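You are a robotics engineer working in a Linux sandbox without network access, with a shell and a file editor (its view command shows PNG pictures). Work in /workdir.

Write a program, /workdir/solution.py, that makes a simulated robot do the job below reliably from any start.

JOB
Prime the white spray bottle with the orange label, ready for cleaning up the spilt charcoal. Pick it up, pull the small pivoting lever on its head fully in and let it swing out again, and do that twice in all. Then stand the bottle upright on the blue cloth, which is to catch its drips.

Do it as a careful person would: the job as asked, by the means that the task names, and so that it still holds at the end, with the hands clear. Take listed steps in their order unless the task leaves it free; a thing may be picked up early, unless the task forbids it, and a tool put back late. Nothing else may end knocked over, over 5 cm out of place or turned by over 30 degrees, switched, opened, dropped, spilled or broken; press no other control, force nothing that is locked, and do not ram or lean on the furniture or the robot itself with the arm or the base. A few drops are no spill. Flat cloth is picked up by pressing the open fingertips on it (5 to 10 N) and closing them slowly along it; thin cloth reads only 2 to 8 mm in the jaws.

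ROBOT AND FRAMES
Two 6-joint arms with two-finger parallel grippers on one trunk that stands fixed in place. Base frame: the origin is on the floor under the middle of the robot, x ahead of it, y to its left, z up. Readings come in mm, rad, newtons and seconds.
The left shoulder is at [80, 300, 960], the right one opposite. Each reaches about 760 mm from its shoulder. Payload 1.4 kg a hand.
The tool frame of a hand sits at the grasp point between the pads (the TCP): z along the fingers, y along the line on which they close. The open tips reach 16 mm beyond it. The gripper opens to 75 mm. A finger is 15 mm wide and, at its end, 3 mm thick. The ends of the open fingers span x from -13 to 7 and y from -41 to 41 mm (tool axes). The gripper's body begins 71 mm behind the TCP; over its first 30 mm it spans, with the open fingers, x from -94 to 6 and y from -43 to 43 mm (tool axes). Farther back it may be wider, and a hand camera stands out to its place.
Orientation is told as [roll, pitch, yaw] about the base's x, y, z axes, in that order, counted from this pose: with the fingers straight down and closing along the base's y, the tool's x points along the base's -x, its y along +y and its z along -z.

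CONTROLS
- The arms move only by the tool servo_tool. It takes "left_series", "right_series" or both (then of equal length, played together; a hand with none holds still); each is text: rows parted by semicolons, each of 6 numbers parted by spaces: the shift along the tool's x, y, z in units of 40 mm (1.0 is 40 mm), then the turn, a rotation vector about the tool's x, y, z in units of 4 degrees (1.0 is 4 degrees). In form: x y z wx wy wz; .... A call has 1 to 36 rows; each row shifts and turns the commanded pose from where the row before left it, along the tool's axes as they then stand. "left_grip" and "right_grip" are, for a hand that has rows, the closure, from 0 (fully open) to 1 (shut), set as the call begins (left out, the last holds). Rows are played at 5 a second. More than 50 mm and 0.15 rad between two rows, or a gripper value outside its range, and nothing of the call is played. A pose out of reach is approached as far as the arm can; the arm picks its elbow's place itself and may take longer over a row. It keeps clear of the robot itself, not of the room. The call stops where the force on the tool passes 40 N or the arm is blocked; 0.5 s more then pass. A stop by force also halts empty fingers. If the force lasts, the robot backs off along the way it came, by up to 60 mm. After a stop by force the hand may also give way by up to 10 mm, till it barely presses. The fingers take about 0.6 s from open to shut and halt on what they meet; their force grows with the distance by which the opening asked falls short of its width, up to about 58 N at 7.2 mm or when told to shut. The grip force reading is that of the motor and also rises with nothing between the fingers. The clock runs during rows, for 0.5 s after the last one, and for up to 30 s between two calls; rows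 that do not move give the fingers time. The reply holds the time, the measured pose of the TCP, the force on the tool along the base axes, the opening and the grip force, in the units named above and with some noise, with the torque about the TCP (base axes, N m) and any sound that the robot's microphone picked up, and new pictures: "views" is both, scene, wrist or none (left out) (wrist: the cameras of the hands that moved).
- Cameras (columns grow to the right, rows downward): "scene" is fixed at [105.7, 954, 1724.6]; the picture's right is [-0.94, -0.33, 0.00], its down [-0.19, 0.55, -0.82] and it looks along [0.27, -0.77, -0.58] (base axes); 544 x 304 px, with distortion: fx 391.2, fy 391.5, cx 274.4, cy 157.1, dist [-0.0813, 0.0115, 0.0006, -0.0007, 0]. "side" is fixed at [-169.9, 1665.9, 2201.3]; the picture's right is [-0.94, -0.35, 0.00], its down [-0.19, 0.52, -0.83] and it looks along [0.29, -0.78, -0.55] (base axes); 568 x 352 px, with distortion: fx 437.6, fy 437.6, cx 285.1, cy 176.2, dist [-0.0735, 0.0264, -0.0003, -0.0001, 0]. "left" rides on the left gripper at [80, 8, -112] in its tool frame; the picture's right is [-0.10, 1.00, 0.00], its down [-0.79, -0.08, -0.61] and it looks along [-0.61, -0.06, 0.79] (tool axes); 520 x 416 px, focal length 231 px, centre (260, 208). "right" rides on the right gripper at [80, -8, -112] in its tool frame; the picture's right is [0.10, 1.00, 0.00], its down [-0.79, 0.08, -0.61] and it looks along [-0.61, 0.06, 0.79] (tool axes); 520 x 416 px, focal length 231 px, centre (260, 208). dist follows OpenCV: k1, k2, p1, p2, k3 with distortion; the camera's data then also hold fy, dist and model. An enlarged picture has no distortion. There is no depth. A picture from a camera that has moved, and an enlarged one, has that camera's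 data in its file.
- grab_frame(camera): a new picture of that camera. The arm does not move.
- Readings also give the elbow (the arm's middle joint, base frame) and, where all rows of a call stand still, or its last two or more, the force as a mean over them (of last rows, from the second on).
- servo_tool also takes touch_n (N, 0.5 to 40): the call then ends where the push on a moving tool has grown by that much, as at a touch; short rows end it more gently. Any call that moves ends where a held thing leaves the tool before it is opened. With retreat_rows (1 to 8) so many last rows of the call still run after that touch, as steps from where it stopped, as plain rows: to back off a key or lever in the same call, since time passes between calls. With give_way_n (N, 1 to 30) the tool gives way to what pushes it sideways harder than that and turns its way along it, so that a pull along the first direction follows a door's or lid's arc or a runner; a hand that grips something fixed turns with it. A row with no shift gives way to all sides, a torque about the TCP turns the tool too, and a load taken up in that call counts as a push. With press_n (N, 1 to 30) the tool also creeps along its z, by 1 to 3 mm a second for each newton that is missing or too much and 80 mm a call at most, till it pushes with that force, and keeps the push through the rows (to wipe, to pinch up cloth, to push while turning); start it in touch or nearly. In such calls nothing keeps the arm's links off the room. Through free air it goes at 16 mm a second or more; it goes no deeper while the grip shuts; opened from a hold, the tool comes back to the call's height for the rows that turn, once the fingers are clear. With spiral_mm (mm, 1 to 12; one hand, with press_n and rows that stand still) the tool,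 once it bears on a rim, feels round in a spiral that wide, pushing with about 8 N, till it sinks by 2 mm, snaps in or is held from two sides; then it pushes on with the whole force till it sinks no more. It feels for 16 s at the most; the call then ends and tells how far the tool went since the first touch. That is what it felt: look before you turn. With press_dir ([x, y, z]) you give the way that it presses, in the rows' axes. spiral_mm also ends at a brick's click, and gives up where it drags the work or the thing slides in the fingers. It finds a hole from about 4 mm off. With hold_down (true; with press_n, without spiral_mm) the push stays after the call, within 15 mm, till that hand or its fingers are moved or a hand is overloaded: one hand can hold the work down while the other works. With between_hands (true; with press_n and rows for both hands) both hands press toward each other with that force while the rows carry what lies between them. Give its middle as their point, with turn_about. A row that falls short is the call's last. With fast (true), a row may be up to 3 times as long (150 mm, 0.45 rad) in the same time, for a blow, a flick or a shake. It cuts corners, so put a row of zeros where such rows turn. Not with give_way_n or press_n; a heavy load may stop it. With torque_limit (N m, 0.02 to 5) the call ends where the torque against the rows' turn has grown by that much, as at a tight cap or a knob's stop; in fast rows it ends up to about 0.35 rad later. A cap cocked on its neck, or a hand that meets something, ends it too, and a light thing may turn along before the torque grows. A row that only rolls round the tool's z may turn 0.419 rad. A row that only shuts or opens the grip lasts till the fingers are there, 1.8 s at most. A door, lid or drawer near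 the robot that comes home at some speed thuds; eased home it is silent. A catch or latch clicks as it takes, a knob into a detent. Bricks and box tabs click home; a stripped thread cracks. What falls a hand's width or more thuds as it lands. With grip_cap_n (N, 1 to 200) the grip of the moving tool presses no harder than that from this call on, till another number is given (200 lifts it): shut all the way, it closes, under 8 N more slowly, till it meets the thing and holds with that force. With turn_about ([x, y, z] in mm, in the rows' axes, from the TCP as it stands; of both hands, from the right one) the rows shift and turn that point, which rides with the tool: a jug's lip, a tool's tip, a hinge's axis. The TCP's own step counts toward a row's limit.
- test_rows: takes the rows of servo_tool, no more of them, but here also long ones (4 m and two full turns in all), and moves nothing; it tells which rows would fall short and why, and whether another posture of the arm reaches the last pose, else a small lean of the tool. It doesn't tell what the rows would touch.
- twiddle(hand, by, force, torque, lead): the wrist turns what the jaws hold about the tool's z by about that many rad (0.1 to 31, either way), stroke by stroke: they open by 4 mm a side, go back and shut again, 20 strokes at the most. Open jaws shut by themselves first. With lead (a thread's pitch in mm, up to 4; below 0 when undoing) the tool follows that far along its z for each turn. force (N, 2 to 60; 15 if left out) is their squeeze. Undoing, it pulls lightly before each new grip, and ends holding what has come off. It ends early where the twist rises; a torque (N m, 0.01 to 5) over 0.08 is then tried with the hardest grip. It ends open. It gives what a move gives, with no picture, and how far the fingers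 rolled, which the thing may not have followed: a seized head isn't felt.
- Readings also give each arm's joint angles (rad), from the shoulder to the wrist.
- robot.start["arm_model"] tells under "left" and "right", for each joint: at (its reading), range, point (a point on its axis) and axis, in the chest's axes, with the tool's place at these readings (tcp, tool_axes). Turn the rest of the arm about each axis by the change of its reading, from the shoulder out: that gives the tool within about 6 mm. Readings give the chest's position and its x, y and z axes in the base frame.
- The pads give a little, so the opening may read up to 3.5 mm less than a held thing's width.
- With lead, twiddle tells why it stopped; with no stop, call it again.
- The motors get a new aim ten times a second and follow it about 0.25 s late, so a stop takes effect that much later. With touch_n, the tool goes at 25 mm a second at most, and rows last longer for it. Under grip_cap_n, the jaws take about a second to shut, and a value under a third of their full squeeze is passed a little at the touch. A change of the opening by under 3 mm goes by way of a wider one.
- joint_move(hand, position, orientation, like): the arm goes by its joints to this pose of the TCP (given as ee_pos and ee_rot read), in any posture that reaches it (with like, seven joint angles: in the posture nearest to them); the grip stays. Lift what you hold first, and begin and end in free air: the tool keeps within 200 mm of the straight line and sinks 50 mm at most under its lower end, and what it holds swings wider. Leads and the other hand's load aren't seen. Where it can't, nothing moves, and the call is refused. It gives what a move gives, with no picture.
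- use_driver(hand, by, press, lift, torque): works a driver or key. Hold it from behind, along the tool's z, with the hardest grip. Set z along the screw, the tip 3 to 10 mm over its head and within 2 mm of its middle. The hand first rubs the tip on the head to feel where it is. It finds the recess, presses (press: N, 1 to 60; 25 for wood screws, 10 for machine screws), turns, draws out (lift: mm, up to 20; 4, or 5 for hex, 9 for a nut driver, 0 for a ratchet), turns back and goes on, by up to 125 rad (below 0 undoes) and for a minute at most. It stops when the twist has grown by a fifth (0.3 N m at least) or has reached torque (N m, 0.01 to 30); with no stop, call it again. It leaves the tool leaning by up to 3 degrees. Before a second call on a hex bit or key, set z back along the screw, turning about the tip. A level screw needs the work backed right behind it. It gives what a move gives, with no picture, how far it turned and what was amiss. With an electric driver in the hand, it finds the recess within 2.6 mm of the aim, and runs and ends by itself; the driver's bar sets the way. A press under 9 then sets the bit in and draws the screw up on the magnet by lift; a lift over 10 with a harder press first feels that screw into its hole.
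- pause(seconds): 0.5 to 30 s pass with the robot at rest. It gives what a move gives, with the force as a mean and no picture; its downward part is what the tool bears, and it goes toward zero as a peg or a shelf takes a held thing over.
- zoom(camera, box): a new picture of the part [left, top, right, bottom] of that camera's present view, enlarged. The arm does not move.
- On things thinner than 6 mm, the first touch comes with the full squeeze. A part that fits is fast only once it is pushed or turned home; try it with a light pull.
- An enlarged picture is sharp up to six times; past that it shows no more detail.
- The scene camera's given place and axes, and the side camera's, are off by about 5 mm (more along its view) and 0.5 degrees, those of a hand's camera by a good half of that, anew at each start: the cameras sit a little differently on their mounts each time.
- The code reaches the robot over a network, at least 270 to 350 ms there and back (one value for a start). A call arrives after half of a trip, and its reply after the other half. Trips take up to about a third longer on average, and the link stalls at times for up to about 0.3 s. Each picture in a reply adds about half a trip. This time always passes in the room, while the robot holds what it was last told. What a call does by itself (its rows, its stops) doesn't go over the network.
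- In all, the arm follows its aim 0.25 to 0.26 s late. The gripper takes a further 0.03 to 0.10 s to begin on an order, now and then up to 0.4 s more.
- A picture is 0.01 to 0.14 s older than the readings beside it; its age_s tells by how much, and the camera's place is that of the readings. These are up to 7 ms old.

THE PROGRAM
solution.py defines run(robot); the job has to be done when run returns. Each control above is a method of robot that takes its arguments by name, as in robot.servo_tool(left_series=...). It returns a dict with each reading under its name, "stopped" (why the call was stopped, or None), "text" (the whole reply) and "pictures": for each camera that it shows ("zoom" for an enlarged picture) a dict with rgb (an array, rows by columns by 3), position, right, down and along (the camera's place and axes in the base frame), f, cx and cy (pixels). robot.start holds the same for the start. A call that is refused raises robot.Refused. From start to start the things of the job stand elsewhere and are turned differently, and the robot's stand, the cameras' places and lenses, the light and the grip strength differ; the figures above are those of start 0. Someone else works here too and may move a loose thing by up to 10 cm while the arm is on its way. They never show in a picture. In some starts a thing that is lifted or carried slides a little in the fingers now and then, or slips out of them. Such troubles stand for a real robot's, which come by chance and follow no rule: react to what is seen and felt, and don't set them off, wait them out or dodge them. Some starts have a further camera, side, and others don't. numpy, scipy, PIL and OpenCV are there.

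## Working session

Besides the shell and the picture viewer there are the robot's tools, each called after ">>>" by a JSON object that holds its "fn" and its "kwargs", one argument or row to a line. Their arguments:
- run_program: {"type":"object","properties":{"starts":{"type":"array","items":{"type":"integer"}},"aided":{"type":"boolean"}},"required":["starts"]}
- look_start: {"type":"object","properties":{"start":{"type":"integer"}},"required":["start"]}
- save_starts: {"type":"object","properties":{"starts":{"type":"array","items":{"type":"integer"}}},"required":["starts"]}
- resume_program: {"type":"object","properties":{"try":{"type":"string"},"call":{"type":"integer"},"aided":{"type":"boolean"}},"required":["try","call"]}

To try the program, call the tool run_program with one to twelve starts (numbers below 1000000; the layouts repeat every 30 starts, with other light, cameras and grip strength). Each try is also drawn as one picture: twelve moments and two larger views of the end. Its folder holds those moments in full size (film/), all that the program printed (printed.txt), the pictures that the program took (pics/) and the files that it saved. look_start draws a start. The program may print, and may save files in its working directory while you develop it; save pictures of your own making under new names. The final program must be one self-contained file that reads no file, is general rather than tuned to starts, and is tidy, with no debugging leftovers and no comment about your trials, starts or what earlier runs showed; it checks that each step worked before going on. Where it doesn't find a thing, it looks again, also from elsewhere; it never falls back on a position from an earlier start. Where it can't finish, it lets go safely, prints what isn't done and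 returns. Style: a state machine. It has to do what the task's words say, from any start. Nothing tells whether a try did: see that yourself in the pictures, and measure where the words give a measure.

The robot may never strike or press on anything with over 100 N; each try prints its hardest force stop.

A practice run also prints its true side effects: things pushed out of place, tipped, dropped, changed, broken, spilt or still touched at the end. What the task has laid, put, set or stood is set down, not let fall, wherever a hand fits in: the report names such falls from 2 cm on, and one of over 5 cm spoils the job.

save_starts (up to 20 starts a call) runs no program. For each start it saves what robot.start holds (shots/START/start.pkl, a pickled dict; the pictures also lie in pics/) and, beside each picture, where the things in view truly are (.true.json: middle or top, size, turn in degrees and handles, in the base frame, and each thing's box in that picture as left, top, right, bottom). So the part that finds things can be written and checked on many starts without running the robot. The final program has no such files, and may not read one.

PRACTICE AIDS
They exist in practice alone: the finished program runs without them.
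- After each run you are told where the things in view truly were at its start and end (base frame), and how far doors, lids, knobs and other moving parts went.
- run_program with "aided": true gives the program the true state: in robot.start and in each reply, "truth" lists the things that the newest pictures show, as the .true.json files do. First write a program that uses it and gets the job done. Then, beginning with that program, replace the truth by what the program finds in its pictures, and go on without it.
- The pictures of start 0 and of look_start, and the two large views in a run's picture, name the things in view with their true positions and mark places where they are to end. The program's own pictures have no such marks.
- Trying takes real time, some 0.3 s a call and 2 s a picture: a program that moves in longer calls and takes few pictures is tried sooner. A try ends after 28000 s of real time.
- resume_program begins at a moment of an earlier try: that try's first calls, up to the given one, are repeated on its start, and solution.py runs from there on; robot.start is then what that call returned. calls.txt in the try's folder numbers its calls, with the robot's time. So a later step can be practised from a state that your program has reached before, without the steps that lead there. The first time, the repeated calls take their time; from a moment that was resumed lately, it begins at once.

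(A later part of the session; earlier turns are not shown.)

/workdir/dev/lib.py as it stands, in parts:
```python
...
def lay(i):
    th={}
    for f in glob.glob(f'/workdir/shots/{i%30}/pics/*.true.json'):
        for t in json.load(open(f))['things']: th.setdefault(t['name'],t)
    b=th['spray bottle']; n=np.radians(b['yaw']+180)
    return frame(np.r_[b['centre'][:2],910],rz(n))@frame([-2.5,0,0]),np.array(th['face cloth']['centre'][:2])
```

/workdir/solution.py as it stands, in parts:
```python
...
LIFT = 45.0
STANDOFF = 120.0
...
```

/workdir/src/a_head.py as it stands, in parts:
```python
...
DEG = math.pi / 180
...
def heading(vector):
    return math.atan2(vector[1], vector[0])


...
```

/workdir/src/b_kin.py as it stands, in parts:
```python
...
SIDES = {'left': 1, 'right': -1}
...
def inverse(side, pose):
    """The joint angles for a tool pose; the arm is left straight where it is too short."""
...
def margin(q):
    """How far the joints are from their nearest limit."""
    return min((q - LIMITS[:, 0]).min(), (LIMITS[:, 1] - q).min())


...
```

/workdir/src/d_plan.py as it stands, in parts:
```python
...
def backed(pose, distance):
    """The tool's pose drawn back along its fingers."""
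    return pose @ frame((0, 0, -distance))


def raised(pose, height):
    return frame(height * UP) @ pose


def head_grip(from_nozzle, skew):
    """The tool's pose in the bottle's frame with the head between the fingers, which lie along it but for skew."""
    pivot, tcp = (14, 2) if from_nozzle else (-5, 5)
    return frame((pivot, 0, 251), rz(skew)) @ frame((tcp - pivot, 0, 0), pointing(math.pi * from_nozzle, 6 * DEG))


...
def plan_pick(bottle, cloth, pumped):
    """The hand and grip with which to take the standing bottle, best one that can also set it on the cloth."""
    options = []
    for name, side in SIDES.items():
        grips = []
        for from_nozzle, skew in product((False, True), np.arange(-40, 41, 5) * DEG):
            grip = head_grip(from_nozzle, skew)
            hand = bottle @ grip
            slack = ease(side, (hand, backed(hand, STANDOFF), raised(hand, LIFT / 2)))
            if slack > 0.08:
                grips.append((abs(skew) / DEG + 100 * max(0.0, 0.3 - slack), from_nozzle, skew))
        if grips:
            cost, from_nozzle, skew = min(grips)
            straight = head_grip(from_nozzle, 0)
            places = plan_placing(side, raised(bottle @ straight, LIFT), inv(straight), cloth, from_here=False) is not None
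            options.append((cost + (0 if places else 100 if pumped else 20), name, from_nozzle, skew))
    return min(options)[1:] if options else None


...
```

```bash
cd /workdir; cat src/e_arm.py src/f_job.py
```

```text
# ---------------------------------------------------------------- moving the arms

MOST_ROWS = 36


class Setback(Exception):
    """A step did not work; the job goes on from a fresh look."""


class Rig:
    """The robot with its latest readings."""

    def __init__(self, robot):
        self.robot, self.readings = robot, robot.start
        self.arms = {name: Arm(self, name) for name in SIDES}

    def servo(self, **arguments):
        try:
            self.readings = self.robot.servo_tool(**arguments)
        except self.robot.Refused as refusal:
            raise Setback(f'a move was refused ({refusal})')
        if self.readings['stopped']:
            # After a stop the robot commands both arms to where they are, so neither bears a load any more.
            for arm in self.arms.values():
                arm.aim = arm.goal = None
            raise Setback(self.readings['stopped'])

    def picture(self, camera):
        return Picture(self.robot.grab_frame(camera=camera)['pictures'][camera])

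    def close_up(self, camera, view, place, radius):
        """An enlarged picture of what lies within radius of this place, as far as it is in the view."""
        half = radius * view.focal[0] / view.depth(place)
        middle = view.project(place)
        box = np.r_[np.maximum(middle - half, 0), np.minimum(middle + half, view.size)]
        return Picture(self.robot.zoom(camera=camera, box=[int(v) for v in box])['pictures']['zoom'])


class Arm:
    """One arm. Its joints are soft: to hold the bottle at a goal, it is commanded beyond that by their sag."""

    def __init__(self, rig, name):
        self.rig, self.name, self.side = rig, name, SIDES[name]
        self.aim = self.goal = None
        self.load = 0.0

    @property
    def pose(self):
        roll, pitch, yaw = self.rig.readings[self.name + '_ee_rot']
        return frame(self.rig.readings[self.name + '_ee_pos'], rz(yaw) @ ry(pitch) @ rx(roll) @ FINGERS_DOWN)

    @property
    def joints(self):
        return inverse(self.side, self.pose)

    @property
    def opening(self):
        return self.rig.readings[self.name + '_opening']

    def commanded(self):
        """The pose that the arm was last told to take."""
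        if self.aim is None:
            self.aim = self.pose
        return self.aim

    def play(self, poses):
        """Command these poses in turn, one row for each."""
        steps = [inv(a) @ b for a, b in zip([self.commanded()] + poses, poses)]
        rows = [' '.join(f'{v:.5f}' for v in np.r_[step[:3, 3] / 40, rotvec(step[:3, :3]) / (4 * DEG)]) for step in steps]
        self.aim = poses[-1]
        for first in range(0, len(rows), MOST_ROWS):
            self.rig.servo(**{self.name + '_series': '; '.join(rows[first:first + MOST_ROWS])})

    def set_opening(self, opening):
        self.rig.servo(**{self.name + '_series': '; '.join(['0 0 0 0 0 0'] * 4), self.name + '_grip': 1 - opening / 75})

    def line(self, target, step=15.0):
        """Move the empty hand straight to the target, commanded beyond it by as much as it trails now."""
        start, now = self.commanded(), self.pose
        end = frame(start[:3, 3] + target[:3, 3] - now[:3, 3], target[:3, :3] @ now[:3, :3].T @ start[:3, :3])
        distance, angle = apart(start, end)
        count = int(max(distance / step, angle / 0.08)) + 1
        self.play([blend(start, end, share) for share in np.linspace(0, 1, count + 1)[1:]])

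    def travel(self, target, obstacles):
        """Move the empty hand to the target by its joints, round the obstacles."""
        route = plan_route(self.side, inverse(self.side, self.commanded()), inverse(self.side, target), obstacles)
        if route is None:
            raise Setback(f'no free way for the {self.name} arm')
        poses = []
        for start, end in zip(route, route[1:]):
            fine = [forward(self.side, q)[0] for q in np.linspace(start, end, 41)]
            distance, angle = np.max([apart(a, b) for a, b in zip(fine, fine[1:])], 0) * 40
            count = int(max(distance / 40, angle / 0.13, np.abs(end - start).max() / 0.13)) + 1
            poses += [forward(self.side, q)[0] for q in np.linspace(start, end, count + 1)[1:]]
            poses.append(poses[-1])
        self.play(poses)

    def bear(self, *legs):
        """Move the holding hand in one call. Each leg is (goal, share of the weight borne there, mm a row)."""
        ends = [(self.goal, self.load)] + [leg[:2] for leg in legs]
        lengths = np.array([(effort(a, b) + 50 * abs(now - then)) / leg[2]
                            for (a, then), (b, now), leg in zip(ends, ends[1:], legs)])
        counts = (lengths * min(1.0, (MOST_ROWS - len(legs)) / max(lengths.sum(), 1.0))).astype(int) + 1
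        poses = []
        for (a, then), (b, now), count in zip(ends, ends[1:], counts):
            for share in np.linspace(0, 1, count + 1)[1:]:
                q = inverse(self.side, blend(a, b, share))
                poses.append(forward(self.side, q - (then + share * (now - then)) * sag(self.side, q)[0])[0])
        self.goal, self.load = ends[-1]
        self.play(poses)


# ---------------------------------------------------------------- the job

STROKES = 2
MOST_SETBACKS = 10
GOOD_SUPPORT = 0.45
HEAD_OPENING = (17, 29)
LEVER_IN_OPENING = (42, 57)
FIXED_DOUBT = (30, 30, 8, 0.02, 0.02, 0.3)
FIRST_DOUBT = (20, 20, 20, 0.08, 0.08, 0.15)
NEXT_DOUBT = (8, 8, 8, 0.025, 0.025, 0.025)


class State(Enum):
    READY = auto()
    SURVEY = auto()
    PICK = auto()
    LIFT = auto()
    PUMP = auto()
    DELIVER = auto()
    RECOVER = auto()
    PARK = auto()
    END = auto()


class Job:
    def __init__(self, robot):
        self.rig = Rig(robot)
        self.cameras = [name for name in ('scene', 'side') if name in robot.start['pictures']]
        self.bottle = self.cloth = None
        self.holder = self.in_hand = self.rest_height = self.pinch_face = None
        self.near_bottle = set()
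        self.strokes = self.setbacks = 0
        self.stood_on_cloth = self.done = False

    def run(self):
        state = State.READY
        while state is not State.END:
            try:
                state = getattr(self, state.name.lower())()
            except Setback as setback:
                print(f'{state.name}: {setback}')
                self.setbacks += 1
                state = State.RECOVER if self.setbacks < MOST_SETBACKS + 4 else State.END
        if self.strokes < STROKES:
            print(f'Not done: the lever was pulled {self.strokes} of {STROKES} times.')
        print('Done: the bottle is primed and stands on the cloth.' if self.done
              else 'Not done: the bottle was not stood on the cloth.')

    # ------------------------------------------------------------ states

    def ready(self):
        """Bring both hands up from beside the counter, to where they hide little of it."""
        pictures = [Picture(self.rig.readings['pictures'][camera]) for camera in self.cameras]
        seen = max((search(picture, STANDING) for picture in pictures), key=lambda seen: seen.support)
        self.bottle = seen.pose if seen.support > GOOD_SUPPORT else None
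        for arm in self.rig.arms.values():
            pose = arm.pose
            arm.line(frame((-20, 30 * arm.side, max(0.0, 1030 - pose[2, 3]))) @ pose, 30)
            arm.travel(home(arm.side), self.obstacles(arm))
        return State.SURVEY

    def survey(self):
        """Find bottle and cloth, and decide what is left to do."""
        if not (self.look_from_afar() or self.look_with_hands()):
            raise Setback('the bottle or the cloth was not found')
        if not is_upright(self.bottle):
            raise Setback('the bottle is lying')
        if self.stood_on_cloth and self.cloth.room(self.bottle) > -5:
            self.done = True
            return State.PARK
        self.stood_on_cloth = False
        return State.PICK

    def pick(self):
        """Close the fingers on the bottle's head."""
        plan = plan_pick(self.bottle, self.cloth, self.strokes == STROKES)
        if plan is None:
            raise Setback('the bottle is out of reach')
        name, from_nozzle, skew = plan
        arm, grip = self.rig.arms[name], head_grip(from_nozzle, skew)
        self.send_home(self.other(arm))
        arm.travel(backed(self.bottle @ grip, STANDOFF), self.obstacles(arm))
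        self.steer_in(arm, lambda distance: backed(self.bottle @ grip, distance))
        arm.set_opening(0)
        if not HEAD_OPENING[0] < arm.opening < HEAD_OPENING[1]:
            raise Setback(f'the fingers closed to {arm.opening:.0f} mm, which is not the head')
        self.holder, self.in_hand = arm, inv(head_grip(from_nozzle, 0))
        arm.goal, arm.load = arm.pose, 0.0
        self.rest_height = arm.goal[2, 3]
        return State.LIFT

    def lift(self):
        """Take up the weight, raise the bottle and hold it where the other hand can work the lever."""
        arm, to_pump = self.holder, self.strokes < STROKES
        up = plan_lift_off(arm.side, arm.goal)
        plan = None if up is None else plan_holding(arm.side, up, self.in_hand, self.cloth, to_pump)
        if plan is None:
            raise Setback('there is no place to hold the bottle')
        pose, self.pinch_face = plan
        arm.bear((arm.goal, 1.0, 10), (up, 1.0, 7), (pose, 1.0, 12))
        self.check_hold()
        if arm.pose[2, 3] < self.rest_height + LIFT / 2:
            raise Setback('the bottle did not come off the counter')
        return State.PUMP if to_pump else State.DELIVER

    def pump(self):
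        """Pinch lever and collar together and let go, until that has been done twice."""
        arm, face = self.other(self.holder), self.pinch_face
        arm.travel(lever_line(self.bottle, face, STANDOFF), self.obstacles(arm))
        self.steer_in(arm, lambda distance: lever_line(self.bottle, face, distance))
        while self.strokes < STROKES:
            try:
                arm.set_opening(0)
            finally:
                closed = arm.opening
                self.strokes += LEVER_IN_OPENING[0] < closed < LEVER_IN_OPENING[1]
            arm.set_opening(75)
            self.check_grip()
            if not LEVER_IN_OPENING[0] < closed < LEVER_IN_OPENING[1]:
                raise Setback(f'the fingers closed to {closed:.0f} mm, which is not the lever pulled in')
        self.back_off(arm)
        self.send_home(arm)
        return State.DELIVER

    def deliver(self):
        """Stand the bottle on the cloth, or else where the other hand can take it there."""
        arm = self.holder
        self.check_hold()
        self.cloth = find_cloth([self.rig.picture(camera) for camera in self.cameras]) or self.cloth
        over_cloth = plan_placing(arm.side, arm.goal, self.in_hand, self.cloth)
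        pose = over_cloth if over_cloth is not None else plan_handover(arm.side, arm.goal, self.in_hand, self.cloth)
        if pose is None:
            raise Setback('the cloth is out of reach')
        self.set_down(pose)
        self.release()
        self.stood_on_cloth = over_cloth is not None
        self.back_off(arm)
        self.send_home(arm)
        return State.SURVEY

    def recover(self):
        """Get both hands free and clear of the bottle, leaving it standing if it is still held."""
        holder = self.holder
        holding = holder is not None and holder.opening > HEAD_OPENING[0]
        for arm in [arm for arm in self.near_bottle if arm is not holder]:
            arm.set_opening(75)
            if holder is not None and (not holding or holder.goal is None):
                # The bottle has come down, perhaps with its head on these fingers: they follow it first.
                arm.line(raised(arm.pose, -LIFT), 8)
            self.back_off(arm)
        if holder is not None:
            if holding and holder.goal is not None:
                self.set_down(holder.goal)
            self.release()
            self.back_off(holder)
        for arm in self.rig.arms.values():
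            self.send_home(arm)
        return State.SURVEY if self.setbacks < MOST_SETBACKS else State.END

    def park(self):
        for arm in self.rig.arms.values():
            self.send_home(arm)
        return State.END

    # ------------------------------------------------------------ looking

    def look_from_afar(self):
        """Find bottle and cloth with the fixed cameras."""
        views = {camera: self.rig.picture(camera) for camera in self.cameras}
        self.cloth = find_cloth(views.values()) or self.cloth
        for stances in (STANDING, LYING):
            rough = [(search(view, stances), camera) for camera, view in views.items()]
            for seen, camera in sorted(rough, key=lambda found: -found[0].support):
                if seen.support > 0.25:
                    picture = self.rig.close_up(camera, views[camera], apply(seen.pose, (0, 0, 135)), 180)
                    seen = search(picture, stances)
                    if seen.support > 0.6:
                        self.bottle = seen.pose
                        return self.cloth is not None
        self.bottle = None
        return False

    def look_with_hands(self):
        """Look for what is missing with the hands' cameras, from several sides."""
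        for name, yaw in product(('right', 'left'), (-35, 0, 35)):
            arm = self.rig.arms[name]
            arm.travel(frame((310, 290 * arm.side, 1130), pointing((yaw - 20 * arm.side) * DEG, 45 * DEG)),
                       self.obstacles(arm))
            picture = self.rig.picture(name)
            self.cloth = self.cloth or find_cloth([picture])
            if self.bottle is None:
                seen = search(picture, STANDING + LYING)
                self.bottle = seen.pose if seen.support > 0.55 else None
            if self.bottle is not None and self.cloth is not None:
                return True
        return False

    def sight(self, arm, window, doubt, yaws=(0,)):
        """Correct the bottle's pose by this hand's camera."""
        seen = track(self.rig.picture(arm.name), self.bottle, window, doubt, yaws)
        if seen.support < 0.3:
            raise Setback(f'the {arm.name} camera does not show the bottle where it was')
        self.bottle = seen.pose

    def check_grip(self):
        if self.holder is not None and self.holder.opening < HEAD_OPENING[0]:
            raise Setback('the bottle slipped out of the fingers')

    def check_hold(self):
        """See how the bottle sits in the fingers now."""
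        arm = self.holder
        self.check_grip()
        self.bottle = arm.pose @ self.in_hand
        self.sight(arm, 20, (6, 6, 6, 0.03, 0.03, 0.03))
        self.in_hand = inv(arm.pose) @ self.bottle
        if inv(self.in_hand)[2, 3] > 266:
            raise Setback('the bottle has slid to the end of the grip')

    # ------------------------------------------------------------ moving

    def other(self, arm):
        return next(other for other in self.rig.arms.values() if other is not arm)

    def obstacles(self, arm):
        other = self.other(arm)
        found = [MAST_BALLS, balls(other.side, other.joints)]
        if self.bottle is not None:
            found.append(np.c_[apply(self.bottle, BOTTLE_BALLS[:, :3]), BOTTLE_BALLS[:, 3]])
        return np.vstack(found)

    def send_home(self, arm):
        if effort(arm.pose, home(arm.side)) > 40:
            arm.travel(home(arm.side), self.obstacles(arm))
            self.check_grip()

    def steer_in(self, arm, target):
        """Bring the open hand to target(0) by stages, correcting by its camera; target takes the distance left."""
        self.sight(arm, 60, FIRST_DOUBT, (0, -0.3, 0.3))
        for distance, tolerance in ((STANDOFF, 25), (65, 8), (35, 3.5), (0, 3)):
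            for _ in range(4):
                self.check_grip()
                goal = target(distance)
                miss, angle = apart(arm.pose, goal)
                if miss < tolerance and angle < (1.5 + tolerance / 4) * DEG:
                    break
                if margin(inverse(arm.side, goal)) < -0.03:
                    raise Setback(f'the {arm.name} hand does not reach the bottle from here')
                if distance < STANDOFF:
                    self.near_bottle.add(arm)
                arm.line(goal)
                self.sight(arm, 25, NEXT_DOUBT)
        if apart(arm.pose, target(0))[0] > 8:
            raise Setback(f'the {arm.name} hand did not get to the bottle')

    def set_down(self, above):
        """Carry the bottle to this pose, lower it and hand its weight back, until the arm pushes neither way."""
        arm = self.holder
        down = raised(above, self.rest_height - 3 - above[2, 3])
        arm.bear((above, arm.load, 12), (down, arm.load, 6), (down, 0.0, 9))
        for _ in range(3):
            if apart(arm.pose, arm.goal)[0] > 4:
                arm.bear((arm.pose, 0.0, 6))
        self.check_grip()
        self.bottle = arm.pose @ self.in_hand

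    def release(self):
        arm = self.holder
        arm.set_opening(75)
        self.holder, arm.goal = None, None

    def back_off(self, arm):
        """Draw the open hand back level, as far as the arm allows."""
        pose = arm.pose
        away = -rz(heading(pose[:, 2]))[:, 0]
        ways = [frame(distance * away) @ pose for distance in np.arange(STANDOFF, 0, -10)]
        arm.line(next((way for way in ways if ease(arm.side, [way]) > 0.03), ways[-1]))
        self.near_bottle.discard(arm)


def run(robot):
    Job(robot).run()
```

```bash
cd /workdir; cat src/c_vis.py; cat dev/debug.py dev/build.sh dev/lib.py dev/t_plan.py
```

```text
# ---------------------------------------------------------------- pictures

class Picture:
    """A camera's picture with its geometry, and maps (0 to 1) of what looks orange, white and blue."""

    def __init__(self, data):
        self.eye = np.array(data['position'], float)
        u, _, v = np.linalg.svd(np.array([data['right'], data['down'], data['along']], float))
        self.axes = u @ v
        self.focal = np.array([data['f'], data.get('fy', data['f'])], float)
        self.centre = np.array([data['cx'], data['cy']], float) - 0.5
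        self.distortion = np.array(data.get('dist', [0, 0]), float)[:2]
        self.colour = cv2.GaussianBlur(np.asarray(data['rgb'], np.float32)[..., :3], (0, 0), 0.7)
        self.size = np.array(self.colour.shape[1::-1])
        r, g, b = np.moveaxis(self.colour, 2, 0)
        warmth = (r - b) / (r + b + 8)
        self.orange = (ramp(warmth, 0.36, 0.56) * ramp((r - g) / (r + g + 8), 0.14, 0.24)
                       * ramp(r, 35, 60) * ramp((g - b) / (g + 8), 0, 0.15))
        self.white = ramp(np.abs(warmth), 0.22, 0.10) * ramp(g, 70, 150)
        self.blue = ramp(warmth, -0.08, -0.22) * ramp(b, 25, 45)

    def depth(self, points):
        return (points - self.eye) @ self.axes[2]

    def stretch(self, xy):
        r2 = np.minimum((xy ** 2).sum(-1, keepdims=True), 1.0)
        return 1 + self.distortion[0] * r2 + self.distortion[1] * r2 * r2

    def project(self, points):
        local = (points - self.eye) @ self.axes.T
        xy = local[..., :2] / np.maximum(local[..., 2:], 1.0)
        return self.centre + self.focal * xy * self.stretch(xy)

    def ray(self, pixels):
        xy = seen = (np.asarray(pixels, float) - self.centre) / self.focal
        for _ in range(4):
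            xy = seen / self.stretch(xy)
        return np.concatenate([xy, np.ones_like(xy[..., :1])], -1) @ self.axes

    def at_height(self, pixels, z):
        ray = self.ray(pixels)
        return self.eye + ray * (z - self.eye[2]) / np.where(np.abs(ray[..., 2:]) < 1e-3, 1e-3, ray[..., 2:])

    def inside(self, pixels, border=0):
        return np.all((pixels >= border) & (pixels <= self.size - 1 - border), -1)


def ramp(values, zero, one):
    return np.clip((values - zero) / (one - zero), 0, 1)


def within_work_area(place):
    return 300 < place[0] < 920 and -520 < place[1] < 420


class Cloth:
    """As much of the cloth as was seen: a convex outline on the counter."""

    def __init__(self, points):
        self.outline = cv2.convexHull(points)
        middle, sides, _ = cv2.minAreaRect(self.outline)
        self.middle, self.near_edge = np.array(middle), float(points[:, 0].min())
        self.plausible = min(sides) > 130 and max(sides) < 400
        self.whole = min(sides) > 0.88 * max(sides) and cv2.contourArea(self.outline) > 0.85 * sides[0] * sides[1]

    def depths(self, bottle):
        """How far inside the outline the rim of a standing bottle's foot lies, point by point."""
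        foot = apply(bottle, ring(*SECTIONS[0])[::4])
        return [cv2.pointPolygonTest(self.outline, (float(x), float(y)), True) for x, y, _ in foot]

    def room(self, bottle):
        return min(self.depths(bottle))

    def overlap(self, bottle):
        return max(self.depths(bottle))


def find_cloth(pictures):
    """The blue patch on the counter, from all these pictures together."""
    patches = []
    for picture in pictures:
        mask = (picture.blue > 0.5).astype(np.uint8)
        for contour in cv2.findContours(mask, cv2.RETR_EXTERNAL, cv2.CHAIN_APPROX_SIMPLE)[0]:
            points = picture.at_height(contour[:, 0], COUNTER + 5)
            patch = points[:, :2].astype(np.float32)
            if (3000 < cv2.contourArea(patch) < 150000 and within_work_area(points.mean(0))
                    and picture.depth(points).min() > 0):
                patches.append(patch)
    cloth = Cloth(np.vstack(patches)) if patches else None
    return cloth if cloth and cloth.plausible else None


# ---------------------------------------------------------------- the bottle's shape, matched to pictures

BACKGROUND, WHITE, ORANGE, LABEL = range(4)
HALF_THICKNESS = 29.2
COLLAR_PLACE = np.array([0.0, 0.0, 218.0])
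LABEL_PLACE = np.array([0.0, 0.0, 55.0])
Part = namedtuple('Part', 'colour points')


def ring(z, half_width, half_thickness, squareness=2.0):
    angles = np.linspace(0, 2 * math.pi, 32, endpoint=False)
    circle = np.c_[np.cos(angles), np.sin(angles)]
    return np.c_[np.sign(circle) * np.abs(circle) ** (2 / squareness) * [half_width, half_thickness], np.full(32, z)]


def turned(colour, low, high):
    return Part(colour, np.vstack([ring(*low), ring(*high)]))


def slab(colour, half_thickness, outline):
    return Part(colour, np.array([(x, y, z) for x, z in outline for y in (-half_thickness, half_thickness)], float))


SECTIONS = [(0, 48, 25, 2.5), (6, 52.5, 27.1, 2.5), (55, 52.7, HALF_THICKNESS, 2.5), (100, 52.7, HALF_THICKNESS, 2.5),
            (115, 48.9, 27.5, 2.5), (130, 41.5, 24.5, 2.5), (150, 30.4, 20.8, 2.25), (172, 18.4, 16.5),
            (186, 13.4, 13.4), (209.4, 13.7, 13.7)]
BODY = [turned(LABEL if low[0] < 100 else WHITE, low, high) for low, high in zip(SECTIONS, SECTIONS[1:])]
COLLAR = [turned(ORANGE, (209.4, 16.2, 16.2), (226.8, 16.2, 16.2)), turned(ORANGE, (226.8, 10.6, 10.6), (239.8, 10.6, 10.6))]
HEAD = slab(WHITE, 11.1, [(43.6, 270.1), (-23.2, 267), (-31.6, 259), (-37, 239.8), (12, 239.8), (43.6, 250.3)])
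TAIL = slab(WHITE, 11.1, [(-37, 239.8), (-39.2, 232.1), (-32.9, 227), (-16, 239.8)])
NOZZLE = slab(ORANGE, 7.1, [(43.6, 252.7), (57.6, 252.7), (57.6, 267.5), (43.6, 267.5)])
LEVER = [slab(ORANGE, 5.9, [(30.9, 246.1), (39.3, 248.9), (46.5, 221.9), (39.5, 221.9)]),
         slab(ORANGE, 5.9, [(39.5, 221.9), (46.5, 221.9), (43.7, 202), (38.2, 202)])]
BOTTLE_BALLS = np.array([[x, 0, z, 38] for x in (-24, 24) for z in (20, 65, 110)]
                        + [[0, 0, 155, 32], [0, 0, 200, 24], [-18, 0, 248, 28], [34, 0, 252, 26], [40, 0, 215, 18]], float)


def far_to_near(eye):
    """The bottle's convex parts in the order in which they hide each other from this place in its frame."""
    def stacked(parts):
        return sorted(parts, key=lambda part: -abs(part.points[:, 2].mean() - eye[2]))
    column = stacked(BODY[-1:] + COLLAR)
    if abs(eye[0]) < 17:
        middle = LEVER + [TAIL] + column
    else:
        middle = [TAIL] + column + LEVER if eye[0] > 0 else LEVER + column + [TAIL]
    top = [HEAD, NOZZLE] if eye[0] > 44 else [NOZZLE, HEAD]
    low = stacked(BODY[:-1])
    if eye[2] > 244:
        return low + middle + top
    return top + low + middle if eye[2] > 186 else top + middle + low


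Outline = namedtuple('Outline', 'colour points pixels depths')


def outlines(picture, pose):
    found = []
    for part in far_to_near(apply(inv(pose), picture.eye)):
        world = apply(pose, part.points)
        depths = picture.depth(world)
        if depths.min() > 12:
            pixels = picture.project(world)
            hull = cv2.convexHull(pixels.astype(np.float32), clockwise=False, returnPoints=False)[:, 0]
            found.append(Outline(part.colour, part.points[hull], pixels[hull], depths[hull]))
    return found


def paint(lines, values, size, origin=0, scale=1.0):
    canvas = np.zeros(size[::-1], np.uint8)
    for line, value in zip(lines, values):
        corners = np.round(np.clip((line.pixels - origin) * scale, -3e4, 3e4) * 16).astype(np.int32)
        cv2.fillConvexPoly(canvas, corners, int(value), shift=4)
    return canvas


def slide(picture, pose, window):
    """Shift the bottle across the view, by up to window, to where its colours fit best: (score, pose)."""
    lines = outlines(picture, pose)
    collar = apply(pose, COLLAR_PLACE)
    if not lines or picture.depth(collar) < 30:
        return -1.0, pose
    per_mm = picture.focal[0] / picture.depth(collar)
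    scale = min(1.0, 0.5 / per_mm)
    pixels, middle = np.vstack([line.pixels for line in lines]), picture.project(collar)
    low = np.maximum(pixels.min(0), middle - 230 * per_mm) - 8 * per_mm
    high = np.minimum(pixels.max(0), middle + 230 * per_mm) + 8 * per_mm
    size, play = np.maximum(np.ceil((high - low) * scale).astype(int), 1), int(window * per_mm * scale) + 1
    template = paint(lines, [line.colour for line in lines], size, low, scale)
    orange, white = template == ORANGE, template == WHITE
    if orange.sum() < 3 or white.sum() < 3:
        return -1.0, pose

    def near(mask, distance):
        width = 2 * max(1, round(distance * per_mm * scale)) + 1
        return cv2.dilate(mask.astype(np.uint8), np.ones((width, width), np.uint8)) > 0

    def correlate(image, kernel):
        warp = np.c_[np.eye(2) / scale, low - play / scale]
        crop = cv2.warpAffine(image, warp, tuple(size + 2 * play), flags=cv2.INTER_LINEAR | cv2.WARP_INVERSE_MAP)
        return cv2.matchTemplate(crop, kernel.astype(np.float32), cv2.TM_CCORR)

    round_orange = near(orange, 8) & ~orange & (template != LABEL)
    round_white = near(white, 6) & (template == BACKGROUND)
    scores = (correlate(picture.orange, (1.0 * orange - round_orange) / orange.sum())
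              + 0.5 * correlate(picture.white, white / white.sum() - round_white / max(round_white.sum(), 1)))
    _, score, _, at = cv2.minMaxLoc(scores)
    ray = picture.ray(middle + (np.array(at) - play) / scale)
    return score, frame(picture.eye + ray * picture.depth(collar) - collar) @ pose


def visible_edges(picture, pose, spacing=3.0):
    """Points on the bottle's visible edges, their normals in the picture, and the side that is orange."""
    lines = outlines(picture, pose)
    owners = paint(lines, range(1, len(lines) + 1), picture.size)
    colours = np.array([BACKGROUND] + [line.colour for line in lines])
    found = [np.zeros((0, 6))]
    for number, line in enumerate(lines, 1):
        steps = np.roll(line.pixels, -1, 0) - line.pixels
        lengths = norm(steps, axis=1) + 1e-9
        ends = np.r_[0, np.cumsum(lengths)]
        run = np.arange(spacing / 2, min(ends[-1], 6000), spacing)
        edge = np.searchsorted(ends, run) - 1
        share = ((run - ends[edge]) / lengths[edge])[:, None]
        pixels, normals = line.pixels[edge] + share * steps[edge], steps[edge, ::-1] * [1, -1] / lengths[edge, None]
        keep = picture.inside(pixels, 4)
        edge, share, pixels, normals = edge[keep], share[keep], pixels[keep], normals[keep]
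        inner, outer = (owners[tuple(np.round(pixels + out * normals).astype(int).T[::-1])] for out in (-1.5, 2.0))
        beyond = colours[outer]
        keep = ((inner == number) & (outer < number) & (beyond != line.colour) & (beyond != LABEL)
                & ((line.colour != LABEL) | (beyond == BACKGROUND)))
        first, second = line.depths[edge, None], np.roll(line.depths, -1)[edge, None]
        share = share * first / (share * first + (1 - share) * second)
        points = line.points[edge] + share * (np.roll(line.points, -1, 0) - line.points)[edge]
        found.append(np.c_[points, normals, float(line.colour == ORANGE) - (beyond == ORANGE)][keep])
    found = np.vstack(found)
    return found[:, :3], found[:, 3:5], found[:, 5]


def nearest_edges(picture, pixels, normals, orange_side, reach):
    """Along each normal, the offset and strength of the likeliest edge within reach pixels."""
    offsets = np.arange(-reach - 2, reach + 2.01, 0.5)
    grid = (pixels[:, None] + offsets[None, :, None] * normals[:, None]).astype(np.float32)
    colour, orange = (cv2.remap(image, grid[..., 0], grid[..., 1], cv2.INTER_LINEAR, borderMode=cv2.BORDER_REPLICATE)
                      for image in (picture.colour, picture.orange))
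    step, light, side = norm(colour[:, 5:-3] - colour[:, 3:-5], axis=2), colour.max(2), orange_side[:, None]
    plausible = np.where(side != 0, ramp(side * (orange[:, :-8] - orange[:, 8:]), 0, 0.67),
                         ramp(light[:, :-8], 50, 90) * ramp(light[:, 8:], 35, 85))
    peak = np.zeros_like(step, bool)
    peak[:, 1:-1] = (step[:, 1:-1] >= step[:, :-2]) & (step[:, 1:-1] > step[:, 2:])
    strength, offsets = peak * plausible * step / (step + 10), offsets[4:-4]
    best = np.clip(np.argmax(strength * np.exp(-0.5 * (offsets / reach) ** 2), 1), 1, len(offsets) - 2)
    each = np.arange(len(best))
    before, at, after = (step[each, best + k] for k in (-1, 0, 1))
    fraction = np.clip((before - after) / np.minimum(before - 2 * at + after, -1e-6), -1, 1)
    return offsets[best] + 0.25 * fraction, strength[each, best]


Sighting = namedtuple('Sighting', 'support pose')


def refine(picture, guess, doubt, reaches=(8, 8, 6, 4, 3, 2, 2)):
    """Fit the bottle's edges to the picture's. doubt is the guess's spread: three shifts, three turns.

    The support is the share of the edges that were found, with the orange ones counting double.
    """
    pose, stiffness = guess, 1 / np.array(doubt, float) ** 2
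    for reach in reaches:
        points, normals, side = visible_edges(picture, pose)
        if len(points) < 20:
            return Sighting(0.0, guess)
        pixels = picture.project(apply(pose, points))
        offsets, strength = nearest_edges(picture, pixels, normals, side, reach)
        goals = pixels + offsets[:, None] * normals
        for _ in range(3):
            collar, world = apply(pose, COLLAR_PLACE), apply(pose, points)
            pixels = picture.project(world)
            misses = ((goals - pixels) * normals).sum(1)
            slopes = np.stack([((picture.project(world + step) - pixels) * normals).sum(1) * 100
                               for step in np.eye(3) / 100], 1)
            slopes = np.c_[slopes, np.cross(world - collar, slopes)]
            weights = strength ** 2 * np.where(side != 0, 1.0, 0.5) / (1 + (misses / (0.35 * reach)) ** 2)
            drift = np.r_[apply(guess, COLLAR_PLACE) - collar, rotvec(guess[:3, :3] @ pose[:3, :3].T)]
            change = np.linalg.solve(slopes.T @ (slopes * weights[:, None]) + np.diag(stiffness),
                                     slopes.T @ (weights * misses) + stiffness * drift)
            pose = frame(collar + change[:3], rot(change[3:])) @ frame(-collar) @ pose
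    hit = (np.abs(misses) < 1.3) & (strength > 0.25)
    orange, white = (hit[kind].sum() / max(kind.sum(), 15) for kind in (side != 0, side == 0))
    return Sighting((2 * orange + white) / 3, pose)


def track(picture, guess, window, doubt, yaws=(0,)):
    """The best fit near a guess: up to window across the view, a little along it, turned by these yaws."""
    collar = apply(guess, COLLAR_PLACE)
    along = (collar - picture.eye) * min(0.1, window / norm(collar - picture.eye))
    tries = [slide(picture, frame(collar + k * along, rz(yaw)) @ frame(-collar) @ guess, window)
             for yaw in yaws for k in (-1, 0, 1)]
    tries.sort(key=lambda tried: -tried[0])
    return max((refine(picture, pose, doubt) for _, pose in tries[:2 + len(yaws) // 2]), key=lambda seen: seen.support)


# How the bottle can rest on the counter: its axes, and the height of its foot's middle.
STANDING = [(np.eye(3), 0.0)]
LYING = [(rx(face * math.pi / 2), HALF_THICKNESS) for face in (1, -1)]


def is_upright(pose):
    return pose[2, 2] > math.cos(25 * DEG)


def search(picture, stances, near=None):
    """Look for the bottle resting on the counter wherever the picture shows orange."""
    _, _, stats, spots = cv2.connectedComponentsWithStats((picture.orange > 0.4).astype(np.uint8))
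    spots = spots[1:][np.argsort(-stats[1:, cv2.CC_STAT_AREA])]
    tries = []
    for (axes, height), anchor in product(stances, (COLLAR_PLACE, LABEL_PLACE)):
        places = []
        for place in picture.at_height(spots, COUNTER + height + (axes @ anchor)[2]):
            if (within_work_area(place) and picture.depth(place) > 50 and len(places) < 5
                    and all(norm(place - other) > 40 for other in places)):
                places.append(place)
        for place, yaw in product(places, np.arange(0, 360, 20) * DEG):
            score, pose = slide(picture, frame(place, rz(yaw) @ axes) @ frame(-anchor), 50)
            collar = apply(pose, COLLAR_PLACE)
            rested = picture.at_height(picture.project(collar), collar[2] + COUNTER + height - pose[2, 3])
            tries.append((score, frame(rested - collar) @ pose))
    tries.sort(key=lambda tried: -tried[0])
    fits = [refine(picture, pose, (30, 30, 8, 0.02, 0.02, 0.3), (4, 3, 3, 2, 2)) for _, pose in tries[:8]]
    return max(fits, key=lambda seen: seen.support, default=Sighting(0.0, None))



# ---- development instrumentation
import pickle as _pk
_log=open('log.txt','w')
def L(*a): print(*a,file=_log,flush=True)
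def _r(v,n=0): return ' '.join(('%%.%df'%n)%x for x in np.ravel(v))
def _pose(T): return '[%s yaw %.0f dip %.1f roll %.1f]'%(_r(T[:3,3]),heading(T[:,2])/DEG,-math.asin(T[2,2])/DEG,math.asin(T[2,1])/DEG)
def _bot(T): return '[%s yaw %.0f tilt %s]'%(_r(T[:3,3]),heading(T[:,0])/DEG,_r(T[:2,2]/DEG,1)) if T is not None else None
_n=[0]; _last=[0]; _sights=[]
def _truth(r):
    t={x['name']:x for x in r.get('truth',[])} if isinstance(r,dict) else {}
    if 'spray bottle' in t and _last[0]!=(k:=(t['spray bottle']['centre'],t.get('spray bottle trigger',{}).get('now'))):
        _last[0]=k; L('    TRUE',t['spray bottle']['centre'],t['spray bottle'].get('yaw'),t.get('spray bottle trigger',{}).get('now'))
class _Spy:
    def __init__(s,r): s._r=r; s.start=r.start; s.Refused=r.Refused
    def __getattr__(s,k):
        def f(**a):
            r=getattr(s._r,k)(**a); _n[0]+=1
            if k=='servo_tool':
                h='left' if 'left_series' in a else 'right'; roll,pitch,yaw=r[h+'_ee_rot']
                L('  #%d %.0fs'%(_n[0],r['clock']),h[0],a[h+'_series'].count(';')+1,'rows',a.get(h+'_grip',''),_pose(frame(r[h+'_ee_pos'],rz(yaw)@ry(pitch)@rx(roll)@FINGERS_DOWN)),'open',r['left_opening'],r['right_opening'],'F',_r(r[h+'_wrist_force']),r[h+'_gripper_force'],r['stopped'] or '',[l for l in r['text'].split('\n') if 'sound' in l] or '')
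            _truth(r); return r
        return f
def _wrap(cls,name,after=None,before=None):
    old=getattr(cls,name)
    def new(self,*a,**k):
        if before: before(self,*a,**k)
        try: out=old(self,*a,**k)
        except Setback as e:
            if before: L('  SETBACK',e)
            raise
        if after: after(self,out,*a,**k)
        return out
    setattr(cls,name,new)
for _s in State:
    if _s is not State.END: _wrap(Job,_s.name.lower(),before=lambda j,n=_s.name:L(n,'bottle',_bot(j.bottle),'cloth',None if j.cloth is None else _r(j.cloth.middle)))
_track=track
def track(picture,guess,window,doubt,yaws=(0,)):
    s=_track(picture,guess,window,doubt,yaws); _sights.append((_n[0],guess,s.pose,s.support)); _pk.dump(_sights,open('sights.pkl','wb'))
    L('  #%d sight %.2f moved %s / %.1f'%(_n[0],s.support,_r(apply(s.pose,COLLAR_PLACE)-apply(guess,COLLAR_PLACE)),apart(s.pose,guess)[1]/DEG)); return s
_search=search
def search(picture,stances,**k):
    s=_search(picture,stances,**k); L('  #%d search %d %.2f'%(_n[0],len(stances),s.support),_bot(s.pose)); return s
_wrap(Job,'sight',after=lambda j,o,arm,*a:L('     tcp in bottle',_pose(inv(j.bottle)@arm.pose),'bottle',_bot(j.bottle)))
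_wrap(Arm,'bear',after=lambda a,o,*x,**k:L('     err',_r(a.pose[:3,3]-a.goal[:3,3]),'%.1f'%(apart(a.pose,a.goal)[1]/DEG),'lead %.0f %.1f'%(apart(a.pose,a.aim)[0],apart(a.pose,a.aim)[1]/DEG),'model %.1f'%(a.load*sag(a.side,inverse(a.side,a.goal))[1]/DEG),'margin %.2f'%margin(a.joints)))
_play=Arm.play; _fr=[]
def _pl(a,poses):
    q0=a.joints; a0=a.commanded(); _play(a,poses); _fr.append((a.name,a.load,q0,a.joints,inverse(a.side,a0),inverse(a.side,a.aim),len(poses))); _pk.dump(_fr,open('friction.pkl','wb'))
Arm.play=_pl
def run(robot):
    Job(_Spy(robot)).run()
#!/bin/bash
cd /workdir; cat src/*.py > solution.py
if [ "$1" != final ]; then cat dev/debug.py $1 >> solution.py; fi
python3 -m pyflakes solution.py 2>/dev/null | head; python3 -c "import ast;ast.parse(open('solution.py').read())"; wc -l solution.py
import json,glob,time,sys,os
exec(''.join(open('/workdir/src/'+f).read() for f in sorted(os.listdir('/workdir/src')) if f.endswith('.py')))
def load(f):
    f=f.replace('.png',''); d=json.load(open(f+'.json')); d['rgb']=cv2.imread(f+'.png')[...,::-1]; p=Picture(d); p.raw=d['rgb']; return p
def draw(pic,pose,z=2):
    im=cv2.resize(np.ascontiguousarray(pic.raw[...,::-1]),None,fx=z,fy=z,interpolation=cv2.INTER_CUBIC)
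    if pose is not None:
        pts,n,s=visible_edges(pic,pose,2.0)
        for q,k in zip(pic.project(apply(pose,pts)),s): cv2.circle(im,tuple(np.round((q+.5)*z-.5).astype(int)),1,(255,255,0) if k else (0,200,0),-1)
    return im
def lay(i):
    th={}
    for f in glob.glob(f'/workdir/shots/{i%30}/pics/*.true.json'):
        for t in json.load(open(f))['things']: th.setdefault(t['name'],t)
    b=th['spray bottle']; n=np.radians(b['yaw']+180)
    return frame(np.r_[b['centre'][:2],910],rz(n))@frame([-2.5,0,0]),np.array(th['face cloth']['centre'][:2])
exec(open('/workdir/dev/lib.py').read())
def mk(cl): return Cloth(np.array([cl+[a,b] for a in (-122,122) for b in (-122,122)],np.float32))
d=lambda T:'(%.0f,%.0f,%.0f)'%(T[0,3],T[1,3],heading(T[:,2])/DEG)
def sim(B,cl,verbose=True):
    cloth=mk(cl); pumped=False; o=[]
    for rnd in range(3):
        pk=plan_pick(B,cloth,pumped)
        if not pk: return o+['NOPICK'],False
        name,fn,skew=pk; s=SIDES[name]; H=B@head_grip(fn,skew); ih=inv(head_grip(fn,0))
        obs=np.vstack([np.c_[apply(B,BOTTLE_BALLS[:,:3]),BOTTLE_BALLS[:,3]],balls(-s,inverse(-s,home(-s))),MAST_BALLS])
        r=plan_route(s,inverse(s,home(s)),inverse(s,backed(H,STANDOFF)),obs)
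        L=plan_lift_off(s,H)
        o+=[name[0],int(fn),round(skew/DEG),'rt%s'%(len(r) if r else 'NONE'),'drag%.0f/%.0f'%(norm((L-H)[:2,3]),apart(L,H)[1]/DEG) if L is not None else 'NOLIFT']
        if L is None or r is None: return o,False
        H=L
        if True:
            pp=plan_holding(s,H,ih,cloth,not pumped)
            if not pp: return o+['NOPUMP'],False
            H,face=pp; b=H@ih
            obs=np.vstack([np.c_[apply(b,BOTTLE_BALLS[:,:3]),BOTTLE_BALLS[:,3]],balls(s,inverse(s,H)),MAST_BALLS])
            r=plan_route(-s,inverse(-s,home(-s)),inverse(-s,lever_line(b,face,STANDOFF)),obs)
            o+=['pump',d(H),'%.2f'%ease(-s,[lever_line(b,face,k) for k in (0,STANDOFF)]),'rt%s'%(len(r) if r else 'NONE')]
            if r is None and not pumped: return o,False
            pumped=True
        P=plan_placing(s,H,ih,cloth)
        if P is not None: return o+['place',d(P),'off%.0f'%norm(P[:2,3]-cl),'m%.2f'%margin(inverse(s,P))],True
        P=plan_handover(s,H,ih,cloth)
        if P is None: return o+['NOHAND'],False
        o+=['hand',d(P)]; B=raised(P,-LIFT)@ih
    return o+['LOOP'],False
if __name__=='__main__':
  for i in range(30):
    B,cl=lay(i); t=time.time(); o,ok=sim(B,cl); print(i,cl.astype(int),*o,'%.1fs'%(time.time()-t))
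```

```bash
cd /workdir; cat > /tmp/t21.py <<'E'
exec(open('/workdir/dev/lib.py').read())
B,cl=lay(21); print(B[:3,3],heading(B[:,0])/DEG,cl)
for name,side in SIDES.items():
  for fn in (0,1):
    for skew in range(-60,61,10):
        H=B@head_grip(fn,skew*DEG)
        qs=[inverse(side,p) for p in (H,backed(H,STANDOFF),raised(H,LIFT/2))]
        m=[margin(q) for q in qs]
        if min(m)>-0.3: print(name,fn,skew,np.round(m,2),np.round(qs[0],2))
for i in range(30):
    B,cl=lay(i); print(i,np.round(B[:2,3]),round(heading(B[:,0])/DEG),np.round(cl))
E
python3 /tmp/t21.py
```

```text
[ 704.81345073 -133.21202405  910.        ] 29.000000000000004 [522. 128.]
left 0 -60 [-0.25  0.27 -0.25] [0.61 1.1  0.24 0.34 1.64 0.01]
left 0 -50 [-0.25  0.11 -0.25] [0.65 1.1  0.24 0.34 1.85 0.03]
left 0 -40 [-0.25 -0.25 -0.25] [0.69 1.11 0.24 0.34 2.07 0.06]
left 0 -30 [-0.25 -0.25 -0.25] [0.72 1.12 0.24 0.35 2.27 0.09]
left 0 -20 [-0.25 -0.25 -0.25] [0.75 1.13 0.24 0.37 2.47 0.13]
left 0 -10 [-0.25 -0.25 -0.25] [0.77 1.14 0.24 0.42 2.66 0.2 ]
left 0 0 [-0.25 -0.25 -0.25] [0.78 1.14 0.24 0.55 2.84 0.35]
left 1 50 [-0.25 -0.25 -0.25] [ 0.39  1.15  0.24  0.68  0.22 -0.48]
left 1 60 [-0.25 -0.25 -0.25] [ 0.4   1.15  0.24  0.46  0.4  -0.25]
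right 0 -60 [-0.25  0.04 -0.25] [0.44 1.04 0.24 0.48 2.55 0.16]
right 0 -50 [-0.25  0.58 -0.25] [0.41 1.03 0.24 0.45 2.34 0.1 ]
right 0 -40 [-0.03  0.83 -0.25] [0.37 0.91 0.46 0.33 2.13 0.07]
right 0 -30 [ 0.21  0.97 -0.13] [0.33 0.78 0.7  0.2  1.91 0.04]
right 0 -20 [0.29 1.05 0.06] [0.28 0.73 0.78 0.16 1.69 0.01]
right 0 -10 [0.29 1.05 0.07] [ 0.23  0.73  0.78  0.16  1.47 -0.01]
right 0 0 [ 0.22  0.98 -0.09] [ 0.18  0.77  0.71  0.2   1.24 -0.04]
right 0 10 [ 0.    0.84 -0.25] [ 0.13  0.89  0.49  0.31  1.03 -0.06]
right 0 20 [-0.25  0.6  -0.25] [ 0.09  1.03  0.24  0.45  0.81 -0.1 ]
right 0 30 [-0.25  0.12 -0.25] [ 0.06  1.04  0.24  0.47  0.61 -0.15]
right 0 40 [-0.25 -0.25 -0.25] [ 0.04  1.05  0.24  0.54  0.42 -0.24]
right 0 50 [-0.25 -0.25 -0.25] [ 0.03  1.06  0.24  0.72  0.24 -0.44]
0 [ 581. -127.] 28 [572.  78.]
1 [ 672. -137.] 40 [522. 178.]
2 [ 548. -243.] 13 [672. 128.]
3 [ 647. -123.] 74 [522.  78.]
4 [ 642. -200.] -5 [622. 178.]
5 [ 537. -223.] 6 [672. 128.]
6 [ 409. -226.] -24 [522. 128.]
7 [611. -89.] 36 [572. 128.]
8 [444. -64.] -155 [572. 178.]
9 [612. -79.] 57 [522. 128.]
10 [ 577. -207.] -151 [572. 128.]
11 [ 540. -137.] 174 [572.  78.]
12 [ 529. -174.] -38 [572. 178.]
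13 [ 473. -217.] 131 [572.  78.]
14 [ 642. -114.] 179 [522. 128.]
15 [ 555. -286.] 151 [572.  78.]
16 [560. -79.] 146 [572. 128.]
17 [ 526. -161.] -158 [572. 128.]
18 [500. -53.] 5 [522. 178.]
19 [ 582. -154.] 148 [572. 178.]
20 [ 504. -191.] 179 [622. 178.]
21 [ 705. -133.] 29 [522. 128.]
22 [ 458. -146.] 85 [572. 178.]
23 [ 454. -173.] -92 [572. 128.]
24 [648. -94.] -7 [522. 178.]
25 [ 641. -144.] -9 [572.  78.]
26 [ 493. -223.] 35 [522. 128.]
27 [ 509. -212.] -95 [572.  78.]
28 [507. -61.] -85 [572. 178.]
29 [ 604. -101.] 35 [572. 128.]
```

```bash
cd /workdir; sed -i 's/slack = ease(side, (hand, backed(hand, STANDOFF), raised(hand, LIFT \/ 2)))/slack = ease(side, (hand, backed(hand, STANDOFF), raised(hand, 8)))/' src/d_plan.py; python3 dev/t_plan.py; dev/build.sh
```

```text
0 [572  78] r 0 0 rt2 drag0/0 pump (575,-42,60) 0.41 rt2 place (572,78,50) off0 m0.25 0.4s
1 [522 178] r 0 0 rt2 drag10/0 pump (545,58,70) 0.43 rt2 place (510,166,50) off17 m0.18 0.4s
2 [672 128] r 0 0 rt2 drag0/0 pump (615,-72,60) 0.44 rt2 hand (575,-52,-20) l 0 0 rt2 drag0/0 pump (615,48,10) -1.12 rtNONE place (672,128,-0) off0 m0.24 1.7s
3 [522  78] r 0 -20 rt2 drag20/0 pump (545,-42,60) 0.40 rt2 place (522,78,60) off0 m0.54 0.4s
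4 [622 178] r 0 0 rt2 drag0/0 pump (605,-42,60) 0.42 rt2 hand (565,-2,-0) l 0 0 rt2 drag0/0 pump (565,-2,10) -1.11 rtNONE place (622,178,10) off0 m0.67 2.0s
5 [672 128] r 0 0 rt2 drag0/0 pump (615,-72,60) 0.44 rt2 hand (575,-52,-20) l 0 0 rt2 drag0/0 pump (615,48,10) -1.12 rtNONE place (672,128,0) off0 m0.24 1.7s
6 [522 128] l 0 0 rt2 drag20/0 pump (505,108,-50) 0.41 rt2 place (522,128,-50) off0 m0.80 0.4s
7 [572 128] r 0 0 rt2 drag0/0 pump (595,-32,60) 0.41 rt2 place (560,116,40) off17 m0.15 0.3s
8 [572 178] r 1 0 rt2 drag0/0 pump (515,-22,60) 0.41 rt2 place (536,142,50) off51 m0.13 0.3s
9 [522 128] r 0 0 rt2 drag0/0 pump (545,48,70) 0.42 rt2 place (522,128,60) off0 m0.29 0.4s
10 [572 128] r 1 0 rt2 drag0/0 pump (575,-72,60) 0.40 rt2 place (560,116,40) off17 m0.15 0.3s
11 [572  78] r 1 0 rt2 drag0/0 pump (555,-42,60) 0.40 rt2 place (572,78,50) off0 m0.25 0.4s
12 [572 178] l 0 0 rt2 drag30/0 pump (555,118,-50) 0.42 rt2 place (572,178,-50) off0 m0.67 0.4s
13 [572  78] l 1 0 rt2 drag10/0 pump (555,38,-60) 0.40 rt2 place (572,78,-60) off0 m0.60 0.3s
14 [522 128] r 1 0 rt2 drag0/0 pump (545,-32,60) 0.40 rt2 place (522,128,60) off0 m0.29 0.4s
15 [572  78] r 1 0 rt2 drag0/0 pump (575,-42,60) 0.40 rt2 place (572,78,50) off0 m0.25 0.3s
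16 [572 128] l 1 0 rt2 drag0/0 pump (575,128,-50) 0.44 rt2 place (572,128,-50) off0 m0.78 0.3s
17 [572 128] r 1 0 rt2 drag0/0 pump (535,-72,60) 0.38 rt2 place (560,116,40) off17 m0.15 0.3s
18 [522 178] l 0 0 rt2 drag0/0 pump (525,178,-40) 0.43 rt2 place (522,178,-40) off0 m0.90 0.4s
19 [572 178] r 1 5 rt2 drag0/0 pump (575,-42,60) 0.40 rt2 place (536,142,50) off51 m0.13 0.3s
20 [622 178] r 1 0 rt2 drag0/0 pump (565,-42,60) 0.40 rt2 hand (565,-42,-10) l 1 0 rt2 drag0/0 pump (565,-42,0) -0.53 rt3 place (622,178,0) off0 m0.75 1.3s
21 [522 128] r 0 -5 rt2 drag30/0 pump (545,48,70) 0.42 rt2 place (522,128,60) off0 m0.29 0.4s
22 [572 178] l 1 0 rt2 drag20/0 pump (555,138,-70) 0.37 rt2 place (572,178,-60) off0 m0.46 0.4s
23 [572 128] l 0 5 rt2 drag20/0 pump (515,-52,-80) 0.32 rt2 place (572,128,-70) off0 m0.37 0.3s
24 [522 178] r 0 0 rt2 drag0/0 pump (545,58,70) 0.43 rt2 place (510,166,50) off17 m0.18 0.3s
25 [572  78] r 0 0 rt2 drag0/0 pump (595,-42,60) 0.41 rt2 place (572,78,50) off0 m0.25 0.4s
26 [522 128] r 0 0 rt2 drag0/0 pump (505,-72,60) 0.39 rt2 place (522,128,60) off0 m0.29 0.4s
27 [572  78] r 1 -40 rt2 drag0/0 pump (555,-42,60) 0.40 rt2 place (572,78,50) off0 m0.25 0.4s
28 [572 178] l 0 0 rt2 drag0/0 pump (515,-62,-80) 0.34 rt2 place (572,178,-60) off0 m0.46 0.4s
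29 [572 128] r 0 0 rt2 drag0/0 pump (595,-32,60) 0.41 rt2 place (560,116,40) off17 m0.15 0.3s
1123 solution.py
```

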